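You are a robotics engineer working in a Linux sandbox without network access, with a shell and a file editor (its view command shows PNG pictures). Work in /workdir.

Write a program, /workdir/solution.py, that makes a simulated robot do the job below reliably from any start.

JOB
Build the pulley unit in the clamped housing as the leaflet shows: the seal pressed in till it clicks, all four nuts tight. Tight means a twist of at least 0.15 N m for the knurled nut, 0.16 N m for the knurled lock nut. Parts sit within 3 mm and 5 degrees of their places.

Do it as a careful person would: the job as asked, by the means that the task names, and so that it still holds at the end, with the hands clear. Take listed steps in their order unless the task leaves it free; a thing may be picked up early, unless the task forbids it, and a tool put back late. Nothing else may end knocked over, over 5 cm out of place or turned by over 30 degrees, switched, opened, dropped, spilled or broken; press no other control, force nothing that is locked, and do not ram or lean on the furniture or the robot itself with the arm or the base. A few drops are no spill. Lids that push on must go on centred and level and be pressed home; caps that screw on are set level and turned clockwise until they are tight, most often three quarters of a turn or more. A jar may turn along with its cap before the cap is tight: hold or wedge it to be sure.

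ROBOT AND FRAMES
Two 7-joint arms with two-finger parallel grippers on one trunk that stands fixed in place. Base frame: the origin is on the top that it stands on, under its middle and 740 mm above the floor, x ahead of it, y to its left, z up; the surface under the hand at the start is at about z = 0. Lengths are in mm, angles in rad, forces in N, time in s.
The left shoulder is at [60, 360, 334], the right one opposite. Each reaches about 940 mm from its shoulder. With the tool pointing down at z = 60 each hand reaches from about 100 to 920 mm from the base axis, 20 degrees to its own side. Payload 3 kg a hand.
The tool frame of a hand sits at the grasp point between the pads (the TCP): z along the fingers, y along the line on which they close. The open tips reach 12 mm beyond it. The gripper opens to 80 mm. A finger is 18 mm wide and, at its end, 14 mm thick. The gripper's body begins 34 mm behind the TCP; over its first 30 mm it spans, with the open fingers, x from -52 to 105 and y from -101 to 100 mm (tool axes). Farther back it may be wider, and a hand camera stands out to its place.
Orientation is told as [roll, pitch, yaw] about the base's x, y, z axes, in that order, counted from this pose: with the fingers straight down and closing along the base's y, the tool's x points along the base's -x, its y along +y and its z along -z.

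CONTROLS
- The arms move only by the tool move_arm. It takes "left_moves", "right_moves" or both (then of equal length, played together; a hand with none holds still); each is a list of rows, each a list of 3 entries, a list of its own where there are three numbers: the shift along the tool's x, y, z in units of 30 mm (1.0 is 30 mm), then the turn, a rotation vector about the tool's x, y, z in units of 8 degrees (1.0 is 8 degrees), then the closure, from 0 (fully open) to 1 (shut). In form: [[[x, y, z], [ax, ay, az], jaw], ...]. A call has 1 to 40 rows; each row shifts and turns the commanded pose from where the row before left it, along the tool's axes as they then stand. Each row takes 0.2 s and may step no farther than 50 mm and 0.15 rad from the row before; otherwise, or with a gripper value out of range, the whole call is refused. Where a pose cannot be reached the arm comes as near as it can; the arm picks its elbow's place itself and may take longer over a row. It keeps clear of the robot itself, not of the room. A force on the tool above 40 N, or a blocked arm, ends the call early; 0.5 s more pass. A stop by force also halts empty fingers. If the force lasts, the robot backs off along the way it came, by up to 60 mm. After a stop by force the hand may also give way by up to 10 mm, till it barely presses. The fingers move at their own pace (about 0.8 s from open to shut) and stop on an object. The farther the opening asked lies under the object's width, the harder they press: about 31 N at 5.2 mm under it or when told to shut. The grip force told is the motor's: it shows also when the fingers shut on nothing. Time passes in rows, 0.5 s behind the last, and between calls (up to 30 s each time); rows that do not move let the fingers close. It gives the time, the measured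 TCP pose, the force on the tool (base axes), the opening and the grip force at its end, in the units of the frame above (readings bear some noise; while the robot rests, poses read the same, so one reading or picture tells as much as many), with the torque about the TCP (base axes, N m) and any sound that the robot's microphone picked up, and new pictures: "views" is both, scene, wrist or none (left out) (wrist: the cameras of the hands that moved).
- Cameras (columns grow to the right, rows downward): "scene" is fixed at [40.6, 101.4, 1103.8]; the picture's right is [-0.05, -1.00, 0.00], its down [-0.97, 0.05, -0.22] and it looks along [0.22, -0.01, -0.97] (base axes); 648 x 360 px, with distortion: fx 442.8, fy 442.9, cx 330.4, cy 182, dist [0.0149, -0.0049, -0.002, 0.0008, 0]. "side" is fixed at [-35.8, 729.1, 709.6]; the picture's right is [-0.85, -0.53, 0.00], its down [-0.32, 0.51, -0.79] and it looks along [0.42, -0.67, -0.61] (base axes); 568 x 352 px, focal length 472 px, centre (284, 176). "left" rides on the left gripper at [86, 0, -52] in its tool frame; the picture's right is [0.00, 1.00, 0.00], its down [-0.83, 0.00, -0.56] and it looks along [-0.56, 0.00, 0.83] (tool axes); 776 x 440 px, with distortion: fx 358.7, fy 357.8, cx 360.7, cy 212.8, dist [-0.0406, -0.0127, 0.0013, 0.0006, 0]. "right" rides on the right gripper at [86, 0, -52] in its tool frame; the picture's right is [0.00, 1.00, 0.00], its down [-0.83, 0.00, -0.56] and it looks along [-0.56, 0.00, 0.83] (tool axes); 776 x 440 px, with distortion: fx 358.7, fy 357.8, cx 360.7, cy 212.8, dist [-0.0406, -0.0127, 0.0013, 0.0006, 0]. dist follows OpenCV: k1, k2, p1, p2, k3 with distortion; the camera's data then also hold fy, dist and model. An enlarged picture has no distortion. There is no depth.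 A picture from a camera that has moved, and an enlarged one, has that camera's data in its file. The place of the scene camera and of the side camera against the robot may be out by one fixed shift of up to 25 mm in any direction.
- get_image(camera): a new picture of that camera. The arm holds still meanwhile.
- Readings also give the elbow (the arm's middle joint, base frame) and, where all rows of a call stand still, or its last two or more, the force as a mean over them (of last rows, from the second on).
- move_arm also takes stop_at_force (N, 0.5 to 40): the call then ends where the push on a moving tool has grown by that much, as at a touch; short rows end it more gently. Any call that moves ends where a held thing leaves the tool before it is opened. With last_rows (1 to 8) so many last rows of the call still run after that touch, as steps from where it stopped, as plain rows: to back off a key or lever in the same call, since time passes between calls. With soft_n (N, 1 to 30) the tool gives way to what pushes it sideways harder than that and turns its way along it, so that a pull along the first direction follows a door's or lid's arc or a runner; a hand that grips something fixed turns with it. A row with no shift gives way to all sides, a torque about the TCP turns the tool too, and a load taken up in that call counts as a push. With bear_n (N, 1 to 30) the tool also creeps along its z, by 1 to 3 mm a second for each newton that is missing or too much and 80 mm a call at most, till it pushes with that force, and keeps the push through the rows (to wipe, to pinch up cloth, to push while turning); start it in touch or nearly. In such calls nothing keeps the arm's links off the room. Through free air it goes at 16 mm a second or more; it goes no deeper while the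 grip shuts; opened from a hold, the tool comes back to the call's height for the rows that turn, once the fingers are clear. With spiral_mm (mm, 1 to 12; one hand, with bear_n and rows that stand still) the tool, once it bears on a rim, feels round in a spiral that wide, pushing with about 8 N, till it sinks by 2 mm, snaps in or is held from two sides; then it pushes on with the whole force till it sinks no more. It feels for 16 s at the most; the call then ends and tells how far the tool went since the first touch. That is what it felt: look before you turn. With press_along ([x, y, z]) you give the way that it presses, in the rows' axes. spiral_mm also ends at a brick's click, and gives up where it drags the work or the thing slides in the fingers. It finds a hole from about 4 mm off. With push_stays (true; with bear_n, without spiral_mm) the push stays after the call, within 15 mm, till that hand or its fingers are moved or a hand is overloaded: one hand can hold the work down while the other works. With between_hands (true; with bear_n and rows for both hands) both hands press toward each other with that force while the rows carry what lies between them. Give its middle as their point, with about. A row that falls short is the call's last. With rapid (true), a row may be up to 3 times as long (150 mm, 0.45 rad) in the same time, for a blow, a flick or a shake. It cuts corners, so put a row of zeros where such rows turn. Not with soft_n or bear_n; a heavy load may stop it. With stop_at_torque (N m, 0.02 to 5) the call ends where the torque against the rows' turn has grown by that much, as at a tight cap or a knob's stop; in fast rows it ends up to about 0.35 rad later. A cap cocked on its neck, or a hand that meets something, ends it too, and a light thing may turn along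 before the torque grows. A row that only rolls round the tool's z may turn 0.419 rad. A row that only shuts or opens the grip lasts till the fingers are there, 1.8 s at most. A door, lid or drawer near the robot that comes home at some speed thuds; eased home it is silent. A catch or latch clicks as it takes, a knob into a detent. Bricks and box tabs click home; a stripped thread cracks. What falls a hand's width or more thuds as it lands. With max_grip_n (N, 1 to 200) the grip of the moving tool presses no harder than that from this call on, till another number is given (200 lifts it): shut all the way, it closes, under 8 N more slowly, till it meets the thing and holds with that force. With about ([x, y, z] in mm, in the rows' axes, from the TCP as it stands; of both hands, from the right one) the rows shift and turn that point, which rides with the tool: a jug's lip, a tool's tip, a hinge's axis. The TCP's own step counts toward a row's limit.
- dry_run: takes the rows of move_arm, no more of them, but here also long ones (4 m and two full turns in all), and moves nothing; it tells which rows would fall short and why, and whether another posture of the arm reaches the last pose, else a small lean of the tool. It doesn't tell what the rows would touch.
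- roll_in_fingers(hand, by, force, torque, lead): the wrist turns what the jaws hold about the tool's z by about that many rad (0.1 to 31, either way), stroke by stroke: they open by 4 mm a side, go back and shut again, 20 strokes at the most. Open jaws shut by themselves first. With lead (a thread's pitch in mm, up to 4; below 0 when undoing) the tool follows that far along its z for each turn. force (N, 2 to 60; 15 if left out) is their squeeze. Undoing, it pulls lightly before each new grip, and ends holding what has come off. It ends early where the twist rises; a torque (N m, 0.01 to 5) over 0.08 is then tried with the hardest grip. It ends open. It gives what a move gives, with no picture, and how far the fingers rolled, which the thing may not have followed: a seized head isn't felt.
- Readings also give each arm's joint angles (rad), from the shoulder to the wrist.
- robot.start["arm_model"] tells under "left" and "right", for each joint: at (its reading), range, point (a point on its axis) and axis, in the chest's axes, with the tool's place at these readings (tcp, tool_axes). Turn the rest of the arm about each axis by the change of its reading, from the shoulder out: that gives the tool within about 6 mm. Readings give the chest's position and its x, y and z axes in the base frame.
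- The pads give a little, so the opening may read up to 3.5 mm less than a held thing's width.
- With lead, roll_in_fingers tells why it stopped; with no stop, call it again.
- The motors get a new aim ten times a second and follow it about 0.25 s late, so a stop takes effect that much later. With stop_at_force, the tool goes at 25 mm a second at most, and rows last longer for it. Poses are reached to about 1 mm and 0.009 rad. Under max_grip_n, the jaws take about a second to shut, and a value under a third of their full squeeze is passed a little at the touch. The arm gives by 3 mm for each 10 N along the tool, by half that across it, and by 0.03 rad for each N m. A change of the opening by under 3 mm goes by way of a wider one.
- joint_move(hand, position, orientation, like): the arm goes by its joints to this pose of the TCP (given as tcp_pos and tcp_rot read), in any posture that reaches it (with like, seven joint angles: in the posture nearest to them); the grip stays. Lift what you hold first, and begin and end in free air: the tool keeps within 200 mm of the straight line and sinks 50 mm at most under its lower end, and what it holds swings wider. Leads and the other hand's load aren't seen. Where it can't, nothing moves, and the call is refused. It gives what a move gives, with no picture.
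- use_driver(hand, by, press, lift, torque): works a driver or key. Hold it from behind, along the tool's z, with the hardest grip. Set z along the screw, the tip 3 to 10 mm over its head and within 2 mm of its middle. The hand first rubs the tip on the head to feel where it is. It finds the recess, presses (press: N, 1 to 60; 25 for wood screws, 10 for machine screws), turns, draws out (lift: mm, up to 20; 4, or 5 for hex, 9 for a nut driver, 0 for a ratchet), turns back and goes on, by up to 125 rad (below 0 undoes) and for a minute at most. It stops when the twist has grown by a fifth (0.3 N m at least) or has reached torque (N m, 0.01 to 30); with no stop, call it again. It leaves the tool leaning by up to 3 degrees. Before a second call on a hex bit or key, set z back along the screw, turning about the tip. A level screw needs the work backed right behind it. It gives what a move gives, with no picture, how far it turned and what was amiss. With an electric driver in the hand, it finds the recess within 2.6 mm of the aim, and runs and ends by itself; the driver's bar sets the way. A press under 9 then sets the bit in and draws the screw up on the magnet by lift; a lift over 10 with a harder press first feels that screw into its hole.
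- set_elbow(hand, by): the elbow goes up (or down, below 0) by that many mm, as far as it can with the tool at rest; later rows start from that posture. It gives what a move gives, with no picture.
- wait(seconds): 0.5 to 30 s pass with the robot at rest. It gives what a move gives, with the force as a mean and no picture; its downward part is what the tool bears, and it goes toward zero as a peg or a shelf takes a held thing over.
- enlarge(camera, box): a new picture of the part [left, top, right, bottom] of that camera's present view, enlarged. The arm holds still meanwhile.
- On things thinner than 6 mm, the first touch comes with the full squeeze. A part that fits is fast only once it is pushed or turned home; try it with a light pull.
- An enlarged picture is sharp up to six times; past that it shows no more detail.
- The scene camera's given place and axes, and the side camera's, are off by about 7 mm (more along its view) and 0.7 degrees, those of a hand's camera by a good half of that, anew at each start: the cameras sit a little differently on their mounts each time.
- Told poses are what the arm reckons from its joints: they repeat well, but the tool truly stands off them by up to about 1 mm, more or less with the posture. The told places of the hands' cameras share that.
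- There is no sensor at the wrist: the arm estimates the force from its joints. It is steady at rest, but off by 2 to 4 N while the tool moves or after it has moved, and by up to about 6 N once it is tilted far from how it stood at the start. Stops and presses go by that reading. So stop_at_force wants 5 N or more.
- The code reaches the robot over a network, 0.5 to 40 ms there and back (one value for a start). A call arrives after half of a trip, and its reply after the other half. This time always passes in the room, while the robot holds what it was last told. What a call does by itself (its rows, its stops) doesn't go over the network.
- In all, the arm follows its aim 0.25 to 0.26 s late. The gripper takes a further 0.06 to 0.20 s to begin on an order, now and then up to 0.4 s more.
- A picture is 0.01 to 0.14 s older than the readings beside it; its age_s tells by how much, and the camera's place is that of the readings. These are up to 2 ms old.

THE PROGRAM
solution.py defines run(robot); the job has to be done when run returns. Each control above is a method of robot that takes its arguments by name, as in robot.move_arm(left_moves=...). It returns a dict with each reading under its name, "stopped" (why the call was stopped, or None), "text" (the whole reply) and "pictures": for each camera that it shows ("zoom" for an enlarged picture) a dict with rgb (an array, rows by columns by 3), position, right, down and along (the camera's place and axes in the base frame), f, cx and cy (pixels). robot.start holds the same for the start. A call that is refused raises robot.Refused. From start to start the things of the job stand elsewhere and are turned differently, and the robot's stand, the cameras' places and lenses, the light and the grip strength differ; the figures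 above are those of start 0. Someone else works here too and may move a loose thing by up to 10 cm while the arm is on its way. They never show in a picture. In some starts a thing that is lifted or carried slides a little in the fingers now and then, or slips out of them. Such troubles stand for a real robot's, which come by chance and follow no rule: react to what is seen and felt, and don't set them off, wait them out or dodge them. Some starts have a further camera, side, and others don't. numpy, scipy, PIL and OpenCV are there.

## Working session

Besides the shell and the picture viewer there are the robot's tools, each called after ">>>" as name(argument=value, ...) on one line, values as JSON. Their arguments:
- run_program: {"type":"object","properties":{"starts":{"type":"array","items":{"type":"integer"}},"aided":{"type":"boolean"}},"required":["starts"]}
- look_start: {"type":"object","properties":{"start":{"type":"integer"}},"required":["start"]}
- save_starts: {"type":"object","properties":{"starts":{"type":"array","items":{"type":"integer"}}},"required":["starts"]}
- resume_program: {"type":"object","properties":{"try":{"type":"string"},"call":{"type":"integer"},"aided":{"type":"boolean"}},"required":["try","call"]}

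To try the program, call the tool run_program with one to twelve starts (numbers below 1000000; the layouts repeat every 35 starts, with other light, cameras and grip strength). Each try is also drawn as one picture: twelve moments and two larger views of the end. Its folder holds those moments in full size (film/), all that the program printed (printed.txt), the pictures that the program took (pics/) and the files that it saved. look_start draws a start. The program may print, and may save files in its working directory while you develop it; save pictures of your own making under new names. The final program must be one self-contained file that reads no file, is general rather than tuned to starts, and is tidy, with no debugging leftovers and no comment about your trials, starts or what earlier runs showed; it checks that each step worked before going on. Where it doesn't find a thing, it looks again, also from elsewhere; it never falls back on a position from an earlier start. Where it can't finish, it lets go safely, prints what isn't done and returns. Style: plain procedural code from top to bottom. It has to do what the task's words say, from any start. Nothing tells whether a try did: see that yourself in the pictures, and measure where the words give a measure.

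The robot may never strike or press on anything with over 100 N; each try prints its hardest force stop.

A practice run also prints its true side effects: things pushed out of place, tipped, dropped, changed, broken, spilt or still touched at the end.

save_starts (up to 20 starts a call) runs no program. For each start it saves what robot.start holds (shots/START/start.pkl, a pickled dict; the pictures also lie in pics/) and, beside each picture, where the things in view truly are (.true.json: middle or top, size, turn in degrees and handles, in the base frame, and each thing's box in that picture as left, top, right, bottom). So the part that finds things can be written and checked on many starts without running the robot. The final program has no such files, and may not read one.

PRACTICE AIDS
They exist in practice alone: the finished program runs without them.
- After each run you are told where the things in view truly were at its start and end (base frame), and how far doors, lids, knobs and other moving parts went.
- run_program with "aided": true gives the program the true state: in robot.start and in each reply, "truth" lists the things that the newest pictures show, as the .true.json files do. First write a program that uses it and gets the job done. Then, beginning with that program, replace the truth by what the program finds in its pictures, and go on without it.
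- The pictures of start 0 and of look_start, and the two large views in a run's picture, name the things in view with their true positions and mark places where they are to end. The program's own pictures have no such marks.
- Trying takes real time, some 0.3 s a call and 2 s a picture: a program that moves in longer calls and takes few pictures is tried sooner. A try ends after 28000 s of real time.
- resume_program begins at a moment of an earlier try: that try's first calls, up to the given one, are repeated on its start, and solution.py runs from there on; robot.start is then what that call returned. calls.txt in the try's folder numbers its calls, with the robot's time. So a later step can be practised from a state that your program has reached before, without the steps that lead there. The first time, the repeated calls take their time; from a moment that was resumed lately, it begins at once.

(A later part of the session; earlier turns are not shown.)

```bash
cd /workdir; ls; ls runs; cat dev/core.py; cat dev/mk.sh; cat dev/last.sh
```

```text
dev
pics
runs
shots
solution.py
start0
tmp
003_start3
004_start12
005_start12
006_start12
007_start4
008_start8
009_start8
import numpy as np, cv2, pickle, time
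from scipy.spatial.transform import Rotation
HANDS=('left','right')
DOWN=np.diag([-1.,1,-1])
UP=np.array([0,0,1.])
rig={}
def unit(v): return v/np.linalg.norm(v)
def turn_z(a): return Rotation.from_euler('z',a).as_matrix()
def upright(yaw,pitch=0.): return Rotation.from_euler('xyz',[0,pitch,yaw]).as_matrix()@DOWN
def pose(h):
    r=rig['read']; return np.array(r[h+'_tcp_pos']),Rotation.from_euler('xyz',r[h+'_tcp_rot']).as_matrix()@DOWN
def axes(p): return np.array([p['right'],p['down'],p['along']],float).T
def init(robot):
    rig.update(robot=robot,read=dict(robot.start),aim={},jaw={},mount={},fix={},house={})
    for h in HANDS:
        rig['aim'][h]=pose(h); rig['jaw'][h]=max(0,1-robot.start[h+'_width']/80) if robot.start[h+'_grasp_force']<2 else 1.
        rig['fix'][h]=np.zeros(6)
        pic=robot.start['pictures'].get(h) or robot.get_image(camera=h)['pictures'][h]
        p,R=pose(h); rig['mount'][h]=(R.T@(pic['position']-p),R.T@axes(pic))
def act(name,**k):
    r=getattr(rig['robot'],name)(**k); rig['read'].update(r); return r
def say(tag,h,r=None):
    d=rig['read'];p,R=pose(h);a,A=rig['aim'][h]
    extra=[l for l in (r or {}).get('text','').split('\n') if not l.startswith(('left_','right_','chest','t:','left joints','right joints','stops so'))]
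    print(f"{d['t']:.0f} {tag} {h[0]} p{p} rot{d[h+'_tcp_rot']} e{(p-a).round(1)} F{d[h+'_ft_force']} T{d[h+'_ft_torque']} w{d[h+'_width']}/{d[h+'_grasp_force']}",*extra)
def rows_to(start,goals,jaw,step=40,turn=.14):
    rows=[];p,R=start
    for q,Q in goals:
        rv=Rotation.from_matrix(R.T@Q).as_rotvec()
        lim=turn if np.hypot(*rv[:2])>1e-3 or np.linalg.norm(q-p)>1e-3 else turn*2.8
        n=max(1,int(np.ceil(max(np.linalg.norm(q-p)/step,np.linalg.norm(rv)/lim))))
        for i in range(n):
            rows.append([(R.T@(q-p)/n/30).tolist(),(rv/n/np.radians(8)).tolist(),jaw])
            R=R@Rotation.from_rotvec(rv/n).as_matrix()
        p,R=q,Q
    return rows
def move(h,p=None,R=None,width=None,step=40,turn=.14,rest=0,tag='mv',**k):
    a,A=rig['aim'][h]; goal=(a if p is None else np.array(p,float),A if R is None else R)
    if width is not None: rig['jaw'][h]=float(1-width/80)
    rows=rows_to((a,A),[goal],rig['jaw'][h],step,turn)+[[[0,0,0],[0,0,0],rig['jaw'][h]]]*rest
    for i in range(0,len(rows),40):
        r=act('move_arm',**{h+'_moves':rows[i:i+40]},**k)
        if r['stopped']: break
    rig['aim'][h]=goal
    say(tag,h,r)
    if r['stopped'] or 'short' in r['text']: rig['aim'][h]=pose(h)
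    elif 'bear_n' in k or 'soft_n' in k:
        p,R=pose(h); rig['aim'][h]=(p+R[:,2]*.3*k.get('bear_n',0),R)
    return r
def camera(h):
    p,R=pose(h);c,C=rig['mount'][h]
    return dict(at=p+R@c,axes=R@C,f=358.7,cx=360.7,cy=212.8,hand=h)
def project(pic,X,fix=None):
    fix=rig['fix'].get(pic['hand'],np.zeros(6)) if fix is None else fix
    q=((X-pic['at'])@pic['axes']-fix[:3])@Rotation.from_rotvec(fix[3:]/100).as_matrix().T
    return q[...,:2]/np.maximum(q[...,2:],1)*pic['f']+[pic['cx']-.5,pic['cy']-.5]
def prepare(raw,h):
    img=cv2.GaussianBlur(np.sqrt(raw['rgb'].astype(np.float32)+4)*16,(0,0),.8)
    return dict(at=np.array(raw['position'],float),axes=axes(raw),f=raw['f'],cx=raw['cx'],cy=raw['cy'],hand=h,rgb=raw['rgb'],img=img)
def shoot(h,X=None,margin=10):
    box=[0,0,776,440]
    if X is not None:
        uv=project(camera(h),np.reshape(X,(-1,3)));lo,hi=uv.min(0)-margin,uv.max(0)+margin
        size=np.array([776,440.]);half=size/2*np.clip(((hi-lo)/size).max(),1/6,1)
        mid=np.clip((lo+hi)/2,half,size-half);box=[int(v) for v in np.r_[mid-half,mid+half].round()]
    return prepare(act('enlarge',camera=h,box=box)['pictures']['zoom'],h)
def circle(r,z,x=0,y=0,n=None):
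    n=n or int(np.clip(r*4,12,90));a=np.arange(n)*2*np.pi/n
    return np.c_[x+r*np.cos(a),y+r*np.sin(a),np.full(n,z),-np.sin(a),np.cos(a),0*a]
def outline(corners,n):
    c=np.array(corners,float);t=(np.arange(n)[:,None]+.5)/n
    return np.vstack([np.c_[a+t*(b-a),np.tile(unit(b-a),(n,1))] for a,b in zip(c,np.roll(c,-1,0))])
def placed(m,p,R): return np.c_[m[:,:3]@R.T+p,m[:,3:]@R.T]
STUDS=np.array([[50*np.cos(a),50*np.sin(a),0] for a in np.radians([0,120,240])])
HOUSING=np.vstack([circle(36,88),circle(28,88),circle(58,34.8),outline([[70,95,22],[-70,95,22],[-70,-95,22],[70,-95,22]],20)]
  +[circle(r,z,x,y) for x,y,_ in STUDS for r,z in((2,109),(7,88))]+[circle(6,24.2,x,y) for x in(-55,55) for y in(-80,80)]
  +[outline([[7.6*np.cos(a),y+7.6*np.sin(a),47.7] for a in np.radians(range(0,360,60))],3) for y in(-68,68)])
def rings(z,*rs): return np.vstack([circle(r,z) for r in rs])
MODEL=dict(bearing=rings(15,25,22.8,16.8,13.8),spacer=rings(16,16,13.8),nut=rings(12,9.2,4.1),seal=rings(10,20.3,17.1),sleeve=rings(36,15.1,13.6),
 pulley=rings(20,28.2,13.75),lock=rings(14,15.2,9.2),holder=rings(16,35.3,13.9),
 cover=np.vstack([rings(24,26,22.5),circle(36,12),circle(16.7,14.5)]+[circle(r,12,x,y) for x,y,_ in STUDS for r in(10.4,4.6)]),
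 shaft=np.vstack([circle(6.5,146),circle(12.5,122.5),circle(16,24)]))
def edge_offsets(pic,uv,n,reach):
    im=pic['img'];s=np.arange(-reach-1,reach+1.01,.5);t=np.c_[-n[:,1],n[:,0]];pr=0
    for k in(-2,0,2):
        q=(uv[:,None]+n[:,None]*s[None,:,None]+k*t[:,None]).astype(np.float32)
        pr=pr+cv2.remap(im,q[...,0],q[...,1],cv2.INTER_LINEAR,borderMode=cv2.BORDER_REPLICATE)/3
    g=np.linalg.norm(pr[:,2:]-pr[:,:-2],axis=2);s=s[1:-1]
    pk=(g[:,1:-1]>=g[:,2:])&(g[:,1:-1]>g[:,:-2])
    sc=np.where(pk,np.minimum(g[:,1:-1],15)*np.exp(-.5*(s[1:-1]/(reach*.6))**2),0)
    i=sc.argmax(1)+1;j=np.arange(len(uv));a,b,c=g[j,i-1],g[j,i],g[j,i+1]
    off=s[i]+.25*(a-c)/np.minimum(a-2*b+c,-1e-6)
    ok=(sc.max(1)>0)&(b>3)&(uv>3).all(1)&(uv<np.array(im.shape[1::-1])-4).all(1)
    return np.clip(off,-reach,reach),ok*np.minimum(b/10,1)
def fit(pics,model,x0,sig,reaches=(8,6,4,3,2,2)):
    x=np.array(x0,float);sig=np.array(sig,float)
    for reach in reaches:
        obs=[]
        for i,p in enumerate(pics):
            E,c=model(x,i);uv=project(p,E[:,:3],c);t=project(p,E[:,:3]+.1*E[:,3:],c)-uv;t/=np.linalg.norm(t,axis=1)[:,None]+1e-12
            n=np.c_[t[:,1],-t[:,0]];off,w=edge_offsets(p,uv,n,reach);obs.append((uv+n*off[:,None],n,w))
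        def res(x):
            out=[]
            for i,p in enumerate(pics):
                E,c=model(x,i);out.append(((project(p,E[:,:3],c)-obs[i][0])*obs[i][1]).sum(1))
            return np.concatenate(out)
        W=np.concatenate([o[2] for o in obs]);r=res(x)
        J=np.stack([(res(x+1e-3*e)-r)/1e-3 for e in np.eye(len(x))],1);d=np.zeros(len(x))
        for it in range(8):
            w=W/(1+((r+J@d)/(reach/4))**2)**2
            d=np.linalg.solve(J.T@(J*w[:,None])+np.diag(1/sig**2),-J.T@(w*r)-(x-x0)/sig**2)
        x+=d
    return x,float(np.mean((W>0)&(abs(res(x))<1)))
def top_view(pic,z,centre,n,step,key='img'):
    ax=(np.arange(2*n+1)-n)*step
    X=np.stack(np.broadcast_arrays(centre[0]+ax[:,None],centre[1]+ax[None],z),-1)
    uv=project(pic,X).astype(np.float32)
    return cv2.remap(pic[key],uv[...,0],uv[...,1],cv2.INTER_LINEAR,borderMode=cv2.BORDER_REPLICATE),(uv>2).all(2)&(uv<np.array(pic['img'].shape[1::-1])-3).all(2)
def edge_field(pic,z,centre,n,step):
    im,ok=top_view(pic,z,centre,n,step);im=cv2.GaussianBlur(im,(0,0),.8)
    t=((cv2.Sobel(im,cv2.CV_32F,0,1)+1j*cv2.Sobel(im,cv2.CV_32F,1,0))**2).sum(2)/64
    t=ok*t/(abs(t)+4)
    return t.real.astype(np.float32),t.imag.astype(np.float32)
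def search(pic,m,centre,reach,step,yaws=(0,)):
    k=int(np.linalg.norm(m[:,:2],axis=1).max()/step)+2;n=int(reach/step);best=(-1,)
    F={z:edge_field(pic,z+centre[2],centre,n+k,step) for z in np.unique(m[:,2])}
    for yaw in yaws:
        e=placed(m,0,turn_z(yaw));score=0
        for z,f in F.items():
            s=e[m[:,2]==z];K=np.zeros((2*k+1,2*k+1),complex)
            np.add.at(K,tuple((s[:,:2]/step+k).round().astype(int).T),-(s[:,3]+1j*s[:,4])**2/len(m))
            score=score+cv2.matchTemplate(f[0],K.real.astype(np.float32),cv2.TM_CCORR)+cv2.matchTemplate(f[1],K.imag.astype(np.float32),cv2.TM_CCORR)
        i=np.unravel_index(score.argmax(),score.shape)
        if score[i]>best[0]: best=(float(score[i]),np.r_[(np.array(i)-n)*step,0]+centre,yaw)
    return best
def draw(pic,E,name,c=None,k=2):
    im=cv2.resize(pic['rgb'][:,:,::-1],None,fx=k,fy=k,interpolation=cv2.INTER_CUBIC)
    for u,v in project(pic,E[:,:3],c):
        if abs(u)+abs(v)<1e4: cv2.circle(im,(int(((u+.5)*k-.5)*16),int(((v+.5)*k-.5)*16)),20,(0,255,0),-1,cv2.LINE_AA,4)
    if name: cv2.imwrite(name,im)
    return im
def calibrate(h,H):
    pics=[];s=-1 if h=='left' else 1
    for yaw,pitch,z in[(0,.6,230),(90,0,190),(180,0,190),(170,.6,230),(0,0,190)]:
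        R=upright(s*np.radians(yaw),pitch);move(h,H+[0,0,z]+(R@[-1,0,0])*[45,45,0]*(pitch>0),R,rest=2,tag='cal')
        pics.append(shoot(h,placed(HOUSING,H,np.eye(3))[:,:3]))
        if len(pics)==1: sc,H,_=search(pics[0],HOUSING,H,50,1.);print('house',sc,H)
    x,q=fit(pics,lambda x,i:(placed(HOUSING,x[6:9],turn_z(x[9]/100)),x[:6]),np.r_[np.zeros(6),H,0],[3,3,3,.5,.5,.5,3,3,.5,1],(20,16,12,8,6,4,3,2,2))
    print('cal',h,x.round(2).tolist(),q);rig['fix'][h]=x[:6];rig['house'][h]=x[6:9]
def locate(h,kind,at,reach=15,zsig=.3,name=None):
    m=MODEL[kind];at=np.array(at,float);top=m[m[:,2]>m[:,2].max()-25]
    pic=shoot(h,np.vstack([top[:,:3]+at+d for d in reach*np.array([[1,1,0],[1,-1,0],[-1,1,0],[-1,-1,0]])*.7]),3)
    sc,p,yaw=search(pic,m,at,reach,.4,np.radians(np.arange(-60,60,2)) if kind=='cover' else(0,))
    x,q=fit([pic],lambda x,i:(placed(m,x[:3],turn_z(x[3]/100)),None),np.r_[p,yaw*100],[1,1,zsig,2 if kind=='cover' else .001],(6,4,3,2,2))
    print('locate',kind,round(sc,2),x.round(2),round(q,2))
    if name: draw(pic,placed(m,x[:3],turn_z(x[3]/100)),name)
    return x[:3],x[3]/100
def in_hand(h,kind,guess,name=None):
    """pose of the held part: origin in the base frame and its axes"""
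    m=MODEL[kind];p,R=pose(h);at=p+guess
    pic=shoot(h,m[:,:3]+at,25)
    sc,c,yaw=search(pic,m,at,5,.2,np.radians(np.arange(-60,60,2)) if kind=='cover' else(0,))
    top=m[:,2].max()
    def md(x,i):
        Q=Rotation.from_rotvec([x[3]/100,x[4]/100,0]).as_matrix()@turn_z(x[5]/100);return placed(m,x[:3]-Q[:,2]*top,Q),None
    x,q=fit([pic],md,np.r_[c+top*UP,0,0,yaw*100],[1,1,1,3,3,2 if kind=='cover' else .001],(10,8,6,4,3,2,2))
    print('in hand',kind,round(sc,2),'top',(x[:3]-p).round(2),x[3:].round(2),round(q,2))
    if name: draw(pic,md(x,0)[0],name)
    return x[:3]-top*UP-p,x[5]/100
def tip(h,name=None):
    H=rig['house'][h];m=np.vstack([circle(6.5,158),circle(12.5,134.5)])
    pic=shoot(h,m[:,:3]+H,20);sc,c,_=search(pic,m,H,4,.2)
    x,q=fit([pic],lambda x,i:(placed(m,x,np.eye(3)),None),c,[1,1,.3],(6,4,3,2,2))
    print('tip',sc,(x-H).round(2),q)
    if name: draw(pic,placed(m,x,np.eye(3)),name)
    return x
HEIGHT=dict(bearing=15,spacer=16,nut=12,seal=10,sleeve=36,pulley=20,lock=14,cover=24)
WIDE=dict(bearing=52,spacer=33,nut=20,seal=42,sleeve=31,pulley=58,lock=32,cover=52)
def pick(h,kind,c,yaw,zg,tag):
    p,R=pose(h)
    move(h,[p[0],p[1],max(p[2],230)]);move(h,c+[0,0,230],upright(yaw),width=80);move(h,c+[0,0,100],rest=2)
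    c,a=locate(h,kind,c,name=tag+'_loc.png')
    if kind=='cover': print('cover yaw',a)
    move(h,c*[1,1,0]+[0,0,zg],width=min(80,WIDE[kind]+20),rest=2)
    move(h,width=0,tag='grip')
    move(h,c*[1,1,0]+[0,0,230],rest=2)
    return in_hand(h,kind,np.array([0,0,-zg]),tag+'_hand.png')
def state8(robot):
    init(robot)
    rig['fix']['left']=np.array([1.35,.22,-6.97,.24,-.36,-.15]);rig['house']['left']=np.array([314.56,-76.79,.38])
    rig['fix']['right']=np.array([1.43,1.72,-.59,.13,-.45,.73]);rig['house']['right']=np.array([314.31,-77.49,.01])
    T=dict(bearing=[[536,224],[325,94]],spacer=[[444,246]],cover=[[218,-214]],sleeve=[[321,-357]],pulley=[[143,90]],nut=[[496,-468],[429,-252],[322,-266]],seal=[[410,-366]],lock=[[402,-460]])
    return {k:[np.r_[a,0.] for a in v] for k,v in T.items()}
#!/bin/bash
cat /workdir/dev/core.py - > /workdir/solution.py
#!/bin/bash
D=$(ls -d /workdir/runs/* | tail -1); echo $D; cat $D/printed.txt
```

```bash
cd /workdir; cat runs/009_start8/calls.txt | cut -c1-160; cat runs/009_start8/printed.txt; ls runs/009_start8 runs/009_start8/pics; tail -n 80 solution.py
```

```text
1 1.2 s move_arm
2 2.6 s move_arm
3 5.1 s move_arm
4 5.1 s enlarge
5 8.6 s move_arm
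6 8.6 s enlarge
7 10.6 s move_arm
8 10.6 s enlarge
9 12.6 s move_arm
10 12.6 s enlarge
11 17.9 s move_arm
12 18.0 s enlarge
13 20.3 s move_arm
14 23.6 s move_arm
15 23.6 s enlarge
16 27.1 s move_arm
17 27.1 s enlarge
18 29.1 s move_arm
19 29.1 s enlarge
20 31.1 s move_arm
21 31.1 s enlarge
22 36.4 s move_arm
23 36.5 s enlarge
24 39.7 s move_arm
25 39.7 s enlarge
26 41.4 s move_arm
27 41.5 s enlarge
28 42.6 s move_arm
29 44.4 s move_arm
30 44.4 s enlarge
31 47.4 s move_arm
32 47.4 s enlarge
33 48.9 s move_arm
34 49.0 s enlarge
35 51.7 s move_arm
36 53.0 s move_arm
37 54.4 s move_arm
38 55.7 s move_arm
39 57.0 s move_arm
40 58.4 s move_arm
41 59.7 s move_arm
42 61.0 s move_arm
43 61.1 s get_image
44 61.1 s get_image
45 62.5 s move_arm
46 65.2 s move_arm
47 65.2 s enlarge
48 66.1 s move_arm
49 68.6 s move_arm
50 70.3 s move_arm
51 70.3 s enlarge
52 72.0 s move_arm
53 73.6 s move_arm
54 75.8 s move_arm
55 75.8 s enlarge
56 78.4 s move_arm
57 79.8 s move_arm
58 79.8 s enlarge
59 81.3 s move_arm
60 84.9 s move_arm
61 84.9 s enlarge
62 86.5 s move_arm
63 86.5 s enlarge
64 87.8 s move_arm
65 87.9 s enlarge
66 88.0 s enlarge
67 88.8 s move_arm
68 91.2 s move_arm
69 93.0 s move_arm
70 93.0 s enlarge
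71 94.7 s move_arm
72 96.3 s move_arm
73 98.6 s move_arm
74 98.6 s enlarge
75 101.2 s move_arm
76 102.5 s move_arm
77 102.5 s enlarge
78 104.1 s move_arm
79 107.8 s move_arm
80 107.8 s enlarge
81 110.4 s move_arm
82 110.5 s enlarge
83 111.8 s move_arm
84 111.8 s enlarge
85 112.0 s enlarge
86 112.7 s move_arm
87 114.2 s move_arm
88 116.0 s move_arm
89 116.0 s enlarge
90 117.6 s move_arm
91 119.3 s move_arm
92 121.4 s move_arm
93 121.4 s enlarge
94 123.1 s move_arm
95 124.4 s move_arm
96 124.5 s enlarge
97 126.0 s move_arm
98 129.3 s move_arm
99 129.4 s enlarge
100 130.9 s move_arm
101 130.9 s enlarge
102 132.3 s move_arm
103 132.3 s enlarge
104 132.4 s enlarge
62 mv l p[313.9 -77.  131. ] rot[0.003, -0.001, -2.387] e[-0.2  0.2  0. ] F[-0.6, 0.8, -0.9] T[-0.35, 0.0, 0.02] w49.6/0.2
65 mv l p[315.2 -76.9 228.4] rot[-0.007, 0.0, -1.204] e[ 0.6 -0.1 -2. ] F[-0.9, 0.0, -1.2] T[-0.09, 0.02, -0.14] w49.6/0.1
tip 0.34431326389312744 [-0.35  0.82 -0.02] 0.34210526315789475
66 mv l p[316.1 -76.7 228.2] rot[-0.007, 0.0, -1.206] e[ 0.9  0.2 -1.8] F[-1.8, -0.1, -2.5] T[-0.12, -0.09, -0.1] w49.6/0.0
69 mv l p[538.  224.  227.8] rot[-0.007, -0.004, -1.576] e[ 2.   0.  -2.2] F[-0.5, -0.7, -0.7] T[-0.1, 0.0, 0.08] w79.5/0.0
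70 mv l p[537.1 223.7  97.3] rot[0.0, 0.0, -1.574] e[ 1.1 -0.3 -2.7] F[0.0, -0.5, 1.0] T[-0.13, 0.06, -0.05] w79.5/0.1
locate bearing 0.93 [ 5.3585e+02  2.2364e+02 -1.4000e-01  0.0000e+00] 0.86
72 mv l p[537.  223.1  14. ] rot[0.0, 0.0, -1.572] e[ 1.2 -0.5 -3. ] F[-0.2, 0.5, -0.6] T[-0.31, -0.02, 0.05] w71.5/0.1
74 grip l p[536.9 223.1  14. ] rot[-0.002, 0.0, -1.572] e[ 1.1 -0.5 -3. ] F[-0.2, -0.8, -0.3] T[-0.19, -0.03, 0.03] w51.4/34.2
76 mv l p[537.1 223.4 227.3] rot[-0.002, 0.0, -1.574] e[ 1.3 -0.2 -2.7] F[0.2, 0.0, -2.9] T[-0.12, 0.09, -0.12] w51.4/34.0
in hand bearing 0.52 top [-0.31 -0.83 -0.93] [ 2.74 -1.06 -0.  ] 0.26
78 mv l p[315.9 -75.8 227.6] rot[-0.002, 0.0, -1.574] e[ 1.   0.2 -2.4] F[0.1, -0.1, -2.3] T[-0.17, 0.12, -0.12] w51.4/34.0
80 mv l p[315.1 -75.1 175.9] rot[-0.002, 0.0, -1.574] e[ 0.2  0.9 -2.4] F[-0.7, -0.5, -0.6] T[-0.08, -0.02, -0.18] w51.4/33.5
81 mv l p[315.8 -75.2 151.9] rot[-0.002, 0.0, -1.574] e[ 0.9  0.8 -2.4] F[-0.7, -0.1, -1.3] T[-0.05, 0.05, -0.01] w51.4/34.2
85 down l p[315.  -76.1 124.2] rot[-0.002, 0.0, -1.574] e[ 0.1 -0.1 -1.8] F[0.0, -0.7, 0.8] T[-0.03, 0.14, 0.1] w51.4/34.1
86 open l p[315.  -75.2 124.1] rot[-0.002, 0.0, -1.574] e[ 0.1  0.8 -1.9] F[0.0, -0.8, -0.5] T[-0.01, 0.04, 0.0] w64.3/0.1
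88 mv l p[315.3 -75.9 197.9] rot[-0.002, 0.0, -1.574] e[ 0.7  0.9 -2.5] F[-0.1, 0.9, -2.1] T[-0.28, -0.04, -0.13] w64.3/0.0
tip 0.32620126008987427 [ 0.03  1.2  -0.04] 0.34210526315789475
89 mv l p[316.1 -74.9 227.5] rot[-0.002, -0.002, -1.573] e[ 0.8  1.  -2.5] F[-0.6, -0.1, -2.4] T[0.03, 0.02, -0.03] w64.3/0.0
91 mv l p[444.9 246.7 227.4] rot[-0.002, -0.002, -1.574] e[ 0.9  0.7 -2.6] F[-0.9, -1.8, -0.8] T[0.11, -0.14, -0.03] w80.0/0.1
93 mv l p[444.8 246.8  97.6] rot[-0.002, 0.0, -1.572] e[ 0.8  0.8 -2.4] F[-1.4, 0.3, 0.5] T[-0.11, -0.16, 0.02] w80.0/0.1
locate spacer 0.88 [ 4.4420e+02  2.4483e+02 -5.0000e-02  0.0000e+00] 0.83
95 mv l p[445.1 245.3  15. ] rot[0.0, 0.0, -1.572] e[ 0.9  0.5 -3. ] F[0.5, 0.8, 0.2] T[-0.19, 0.15, 0.07] w53.0/0.1
96 grip l p[445.2 245.3  14.9] rot[0.0, 0.0, -1.572] e[ 1.   0.5 -3.1] F[0.5, 0.6, -1.1] T[-0.17, 0.14, 0.08] w32.0/34.2
99 mv l p[445.1 245.9 227.2] rot[-0.002, 0.0, -1.572] e[ 0.9  1.1 -2.8] F[-0.9, -1.0, -1.7] T[0.03, 0.04, -0.09] w32.0/34.3
in hand spacer 0.57 top [-1.1  -4.15 -2.48] [ 0.28 -1.59  0.  ] 0.34
101 mv l p[315.8 -72.1 227.7] rot[-0.002, -0.002, -1.574] e[ 0.1  0.5 -2.3] F[-0.5, 1.1, -0.6] T[-0.1, -0.03, 0.07] w31.8/34.2
102 mv l p[316.7 -71.2 178.5] rot[-0.002, 0.0, -1.572] e[ 1.   1.4 -2.4] F[0.2, 0.2, -0.8] T[-0.14, 0.1, -0.01] w31.8/34.1
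104 mv l p[316.3 -71.9 154.8] rot[-0.002, -0.002, -1.572] e[ 0.6  0.7 -2.1] F[-0.3, 0.1, 2.0] T[-0.13, 0.03, 0.08] w31.8/33.9
108 down l p[315.8 -73.4 125.1] rot[0.0, -0.003, -1.574] e[ 0.1 -0.8 -0.9] F[-1.4, -5.0, 3.8] T[-0.11, 0.06, 0.05] w31.8/34.7
110 open l p[315.7 -73.7 124.9] rot[-0.002, 0.0, -1.573] e[ 0.  -1.1 -1.1] F[-0.2, 0.0, 0.2] T[-0.06, 0.02, 0.02] w44.8/0.1
112 mv l p[315.5 -76.  198.2] rot[-0.002, 0.0, -1.573] e[ 0.9  0.8 -2.2] F[0.1, -1.6, -2.3] T[0.09, -0.07, 0.04] w44.8/0.0
tip 0.319537490606308 [-0.1   1.35 -0.05] 0.34210526315789475
113 mv l p[316.5 -75.4 228.1] rot[-0.002, -0.002, -1.573] e[ 1.   0.6 -1.9] F[-1.1, -0.2, -2.2] T[-0.06, -0.02, -0.05] w44.8/0.1
114 mv l p[326.   94.8 227.9] rot[-0.002, -0.005, -1.575] e[ 1.   0.8 -2.1] F[-0.5, -2.0, -1.2] T[-0.01, -0.12, -0.11] w79.8/0.1
116 mv l p[325.9  94.1  98.2] rot[-0.001, 0.0, -1.573] e[ 0.9  0.1 -1.8] F[-0.4, 0.2, 0.4] T[-0.24, 0.06, -0.03] w79.8/0.0
locate bearing 0.88 [ 3.2492e+02  9.3580e+01 -1.9000e-01  0.0000e+00] 0.76
118 mv l p[325.5  94.6  14.9] rot[-0.001, 0.0, -1.573] e[ 0.6  1.  -2.1] F[0.6, -0.2, 0.4] T[0.04, 0.23, -0.01] w71.8/0.0
119 grip l p[325.4  94.6  14.9] rot[0.0, 0.0, -1.573] e[ 0.5  1.  -2.1] F[-0.1, -1.1, 0.2] T[0.07, 0.05, 0.0] w51.0/33.8
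121 mv l p[325.6  94.7 227.7] rot[-0.001, 0.0, -1.573] e[ 0.7  1.1 -2.3] F[1.6, -0.2, -2.5] T[-0.04, 0.24, -0.11] w51.0/33.9
in hand bearing 0.55 top [-0.56 -1.02 -0.09] [ 0.03  0.15 -0.  ] 0.93
123 mv l p[315.4 -75.1 228. ] rot[-0.001, -0.002, -1.573] e[ 0.3  0.7 -2. ] F[-1.1, -1.2, -1.4] T[0.03, 0.01, 0.02] w51.0/33.8
124 mv l p[315.6 -74.7 174.9] rot[-0.001, -0.002, -1.573] e[ 0.5  1.1 -2.6] F[-0.7, -0.2, -0.3] T[-0.05, 0.24, 0.11] w51.0/33.5
126 mv l p[315.1 -75.  151.2] rot[-0.001, 0.0, -1.573] e[-0.   0.8 -2.3] F[-0.2, 0.6, -0.5] T[-0.03, -0.06, 0.1] w51.0/33.5
129 down l p[315.1 -75.6 123.9] rot[-0.001, -0.002, -1.573] e[-0.   0.2 -2.1] F[-0.7, 1.5, 0.3] T[-0.23, -0.04, -0.02] w51.0/33.6
131 open l p[315.2 -75.7 123.9] rot[0.0, -0.002, -1.573] e[ 0.1  0.1 -2.1] F[-1.7, 0.8, 2.0] T[-0.16, -0.14, 0.01] w64.0/0.1
132 mv l p[315.4 -75.9 197.5] rot[-0.001, -0.002, -1.573] e[ 0.8  0.9 -2.9] F[-0.5, 0.6, -1.9] T[-0.26, 0.02, -0.09] w64.0/0.2
tip 0.34833627939224243 [ 0.13  1.11 -0.06] 0.34210526315789475
runs/009_start8:
bearing0_hand.png
bearing0_loc.png
bearing1_hand.png
bearing1_loc.png
calls.txt
film
film.png
pics
printed.txt
solution.py
spacer0_hand.png
spacer0_loc.png
tip0.png
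tipbearing0.png
tipbearing1.png
tipspacer0.png

runs/009_start8/pics:
054_left.json
054_left.png
055_right.json
055_right.png
059_zoom.json
059_zoom.png
064_zoom.json
064_zoom.png
069_zoom.json
069_zoom.png
072_zoom.json
072_zoom.png
076_zoom.json
076_zoom.png
079_zoom.json
079_zoom.png
081_zoom.json
081_zoom.png
082_zoom.json
082_zoom.png
087_zoom.json
087_zoom.png
092_zoom.json
092_zoom.png
095_zoom.json
095_zoom.png
099_zoom.json
099_zoom.png
102_zoom.json
102_zoom.png
104_zoom.json
104_zoom.png
105_zoom.json
105_zoom.png
109_zoom.json
109_zoom.png
114_zoom.json
114_zoom.png
118_zoom.json
118_zoom.png
121_zoom.json
121_zoom.png
123_zoom.json
123_zoom.png
126_zoom.json
126_zoom.png
127_zoom.json
127_zoom.png
def search(pic,m,centre,reach,step,yaws=(0,)):
    k=int(np.linalg.norm(m[:,:2],axis=1).max()/step)+2;n=int(reach/step);best=(-1,)
    F={z:edge_field(pic,z+centre[2],centre,n+k,step) for z in np.unique(m[:,2])}
    for yaw in yaws:
        e=placed(m,0,turn_z(yaw));score=0
        for z,f in F.items():
            s=e[m[:,2]==z];K=np.zeros((2*k+1,2*k+1),complex)
            np.add.at(K,tuple((s[:,:2]/step+k).round().astype(int).T),-(s[:,3]+1j*s[:,4])**2/len(m))
            score=score+cv2.matchTemplate(f[0],K.real.astype(np.float32),cv2.TM_CCORR)+cv2.matchTemplate(f[1],K.imag.astype(np.float32),cv2.TM_CCORR)
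        i=np.unravel_index(score.argmax(),score.shape)
        if score[i]>best[0]: best=(float(score[i]),np.r_[(np.array(i)-n)*step,0]+centre,yaw)
    return best
def draw(pic,E,name,c=None,k=2):
    im=cv2.resize(pic['rgb'][:,:,::-1],None,fx=k,fy=k,interpolation=cv2.INTER_CUBIC)
    for u,v in project(pic,E[:,:3],c):
        if abs(u)+abs(v)<1e4: cv2.circle(im,(int(((u+.5)*k-.5)*16),int(((v+.5)*k-.5)*16)),20,(0,255,0),-1,cv2.LINE_AA,4)
    if name: cv2.imwrite(name,im)
    return im
def calibrate(h,H):
    pics=[];s=-1 if h=='left' else 1
    for yaw,pitch,z in[(0,.6,230),(90,0,190),(180,0,190),(170,.6,230),(0,0,190)]:
        R=upright(s*np.radians(yaw),pitch);move(h,H+[0,0,z]+(R@[-1,0,0])*[45,45,0]*(pitch>0),R,rest=2,tag='cal')
        pics.append(shoot(h,placed(HOUSING,H,np.eye(3))[:,:3]))
        if len(pics)==1: sc,H,_=search(pics[0],HOUSING,H,50,1.);print('house',sc,H)
    x,q=fit(pics,lambda x,i:(placed(HOUSING,x[6:9],turn_z(x[9]/100)),x[:6]),np.r_[np.zeros(6),H,0],[3,3,3,.5,.5,.5,3,3,.5,1],(20,16,12,8,6,4,3,2,2))
    print('cal',h,x.round(2).tolist(),q);rig['fix'][h]=x[:6];rig['house'][h]=x[6:9]
def locate(h,kind,at,reach=15,zsig=.3,name=None):
    m=MODEL[kind];at=np.array(at,float);top=m[m[:,2]>m[:,2].max()-25]
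    pic=shoot(h,np.vstack([top[:,:3]+at+d for d in reach*np.array([[1,1,0],[1,-1,0],[-1,1,0],[-1,-1,0]])*.7]),3)
    sc,p,yaw=search(pic,m,at,reach,.4,np.radians(np.arange(-60,60,2)) if kind=='cover' else(0,))
    x,q=fit([pic],lambda x,i:(placed(m,x[:3],turn_z(x[3]/100)),None),np.r_[p,yaw*100],[1,1,zsig,2 if kind=='cover' else .001],(6,4,3,2,2))
    print('locate',kind,round(sc,2),x.round(2),round(q,2))
    if name: draw(pic,placed(m,x[:3],turn_z(x[3]/100)),name)
    return x[:3],x[3]/100
def in_hand(h,kind,guess,name=None):
    """pose of the held part: origin in the base frame and its axes"""
    m=MODEL[kind];p,R=pose(h);at=p+guess
    pic=shoot(h,m[:,:3]+at,25)
    sc,c,yaw=search(pic,m,at,5,.2,np.radians(np.arange(-60,60,2)) if kind=='cover' else(0,))
    top=m[:,2].max()
    def md(x,i):
        Q=Rotation.from_rotvec([x[3]/100,x[4]/100,0]).as_matrix()@turn_z(x[5]/100);return placed(m,x[:3]-Q[:,2]*top,Q),None
    x,q=fit([pic],md,np.r_[c+top*UP,0,0,yaw*100],[1,1,1,3,3,2 if kind=='cover' else .001],(10,8,6,4,3,2,2))
    print('in hand',kind,round(sc,2),'top',(x[:3]-p).round(2),x[3:].round(2),round(q,2))
    if name: draw(pic,md(x,0)[0],name)
    return x[:3]-top*UP-p,x[5]/100
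def tip(h,name=None):
    H=rig['house'][h];m=np.vstack([circle(6.5,158),circle(12.5,134.5)])
    pic=shoot(h,m[:,:3]+H,20);sc,c,_=search(pic,m,H,4,.2)
    x,q=fit([pic],lambda x,i:(placed(m,x,np.eye(3)),None),c,[1,1,.3],(6,4,3,2,2))
    print('tip',sc,(x-H).round(2),q)
    if name: draw(pic,placed(m,x,np.eye(3)),name)
    return x
HEIGHT=dict(bearing=15,spacer=16,nut=12,seal=10,sleeve=36,pulley=20,lock=14,cover=24)
WIDE=dict(bearing=52,spacer=33,nut=20,seal=42,sleeve=31,pulley=58,lock=32,cover=52)
def pick(h,kind,c,yaw,zg,tag):
    p,R=pose(h)
    move(h,[p[0],p[1],max(p[2],230)]);move(h,c+[0,0,230],upright(yaw),width=80);move(h,c+[0,0,100],rest=2)
    c,a=locate(h,kind,c,name=tag+'_loc.png')
    if kind=='cover': print('cover yaw',a)
    move(h,c*[1,1,0]+[0,0,zg],width=min(80,WIDE[kind]+20),rest=2)
    move(h,width=0,tag='grip')
    move(h,c*[1,1,0]+[0,0,230],rest=2)
    return in_hand(h,kind,np.array([0,0,-zg]),tag+'_hand.png')
def state8(robot):
    init(robot)
    rig['fix']['left']=np.array([1.35,.22,-6.97,.24,-.36,-.15]);rig['house']['left']=np.array([314.56,-76.79,.38])
    rig['fix']['right']=np.array([1.43,1.72,-.59,.13,-.45,.73]);rig['house']['right']=np.array([314.31,-77.49,.01])
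    T=dict(bearing=[[536,224],[325,94]],spacer=[[444,246]],cover=[[218,-214]],sleeve=[[321,-357]],pulley=[[143,90]],nut=[[496,-468],[429,-252],[322,-266]],seal=[[410,-366]],lock=[[402,-460]])
    return {k:[np.r_[a,0.] for a in v] for k,v in T.items()}
def run(robot):
    T=state8(robot);h='left';H=rig['house'][h]
    move(h,width=50); move(h,H+[0,0,230],upright(-1.2),rest=2); tip(h,'tip0.png')
    for kind,i,zg in[('bearing',0,17),('spacer',0,18),('bearing',1,17)]:
        o,_=pick(h,kind,T[kind][i],-1.57,zg,kind+str(i))
        move(h,(H-o)*[1,1,0]+[0,0,230]); move(h,H-o+[0,0,162],rest=2); shoot(h,H+[[30,30,130],[-30,-30,180]])
        move(h,H-o+[0,0,138],step=5)
        move(h,H*[1,1,0]-o*[1,1,0]+[0,0,126],step=2,stop_at_force=8,tag='down'); shoot(h)
        move(h,width=WIDE[kind]+12,rest=3,tag='open'); shoot(h)
        move(h,H+[0,0,200],rest=2); tip(h,f'tip{kind}{i}.png');shoot(h,H+[[50,50,60],[-50,-50,160]])
```

```bash
cd /workdir; R=runs/009_start8; python dev/mont.py tmp/m.png 2 900 $R/bearing0_hand.png $R/spacer0_hand.png $R/bearing1_hand.png $R/tipbearing1.png $R/pics/127_zoom.png $R/pics/123_zoom.png; cat dev/mont.py
```

```text
import sys,cv2,numpy as np,os
# mont.py out cols width files...
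out,cols,w=sys.argv[1],int(sys.argv[2]),int(sys.argv[3])
ims=[]
for f in sys.argv[4:]:
    im=cv2.imread(f); h=int(w*440/776)
    s=min(w/im.shape[1],h/im.shape[0])
    im=cv2.resize(im,None,fx=s,fy=s,interpolation=cv2.INTER_CUBIC if s>1 else cv2.INTER_AREA)
    c=np.zeros((h,w,3),np.uint8); c[:min(h,im.shape[0]),:min(w,im.shape[1])]=im[:h,:w]
    cv2.putText(c,os.path.basename(f)[:-4],(4,16),0,.55,(0,255,255),1)
    ims.append(c)
while len(ims)%cols: ims.append(ims[0]*0)
cv2.imwrite(out,np.vstack([np.hstack(ims[i:i+cols]) for i in range(0,len(ims),cols)]))
```

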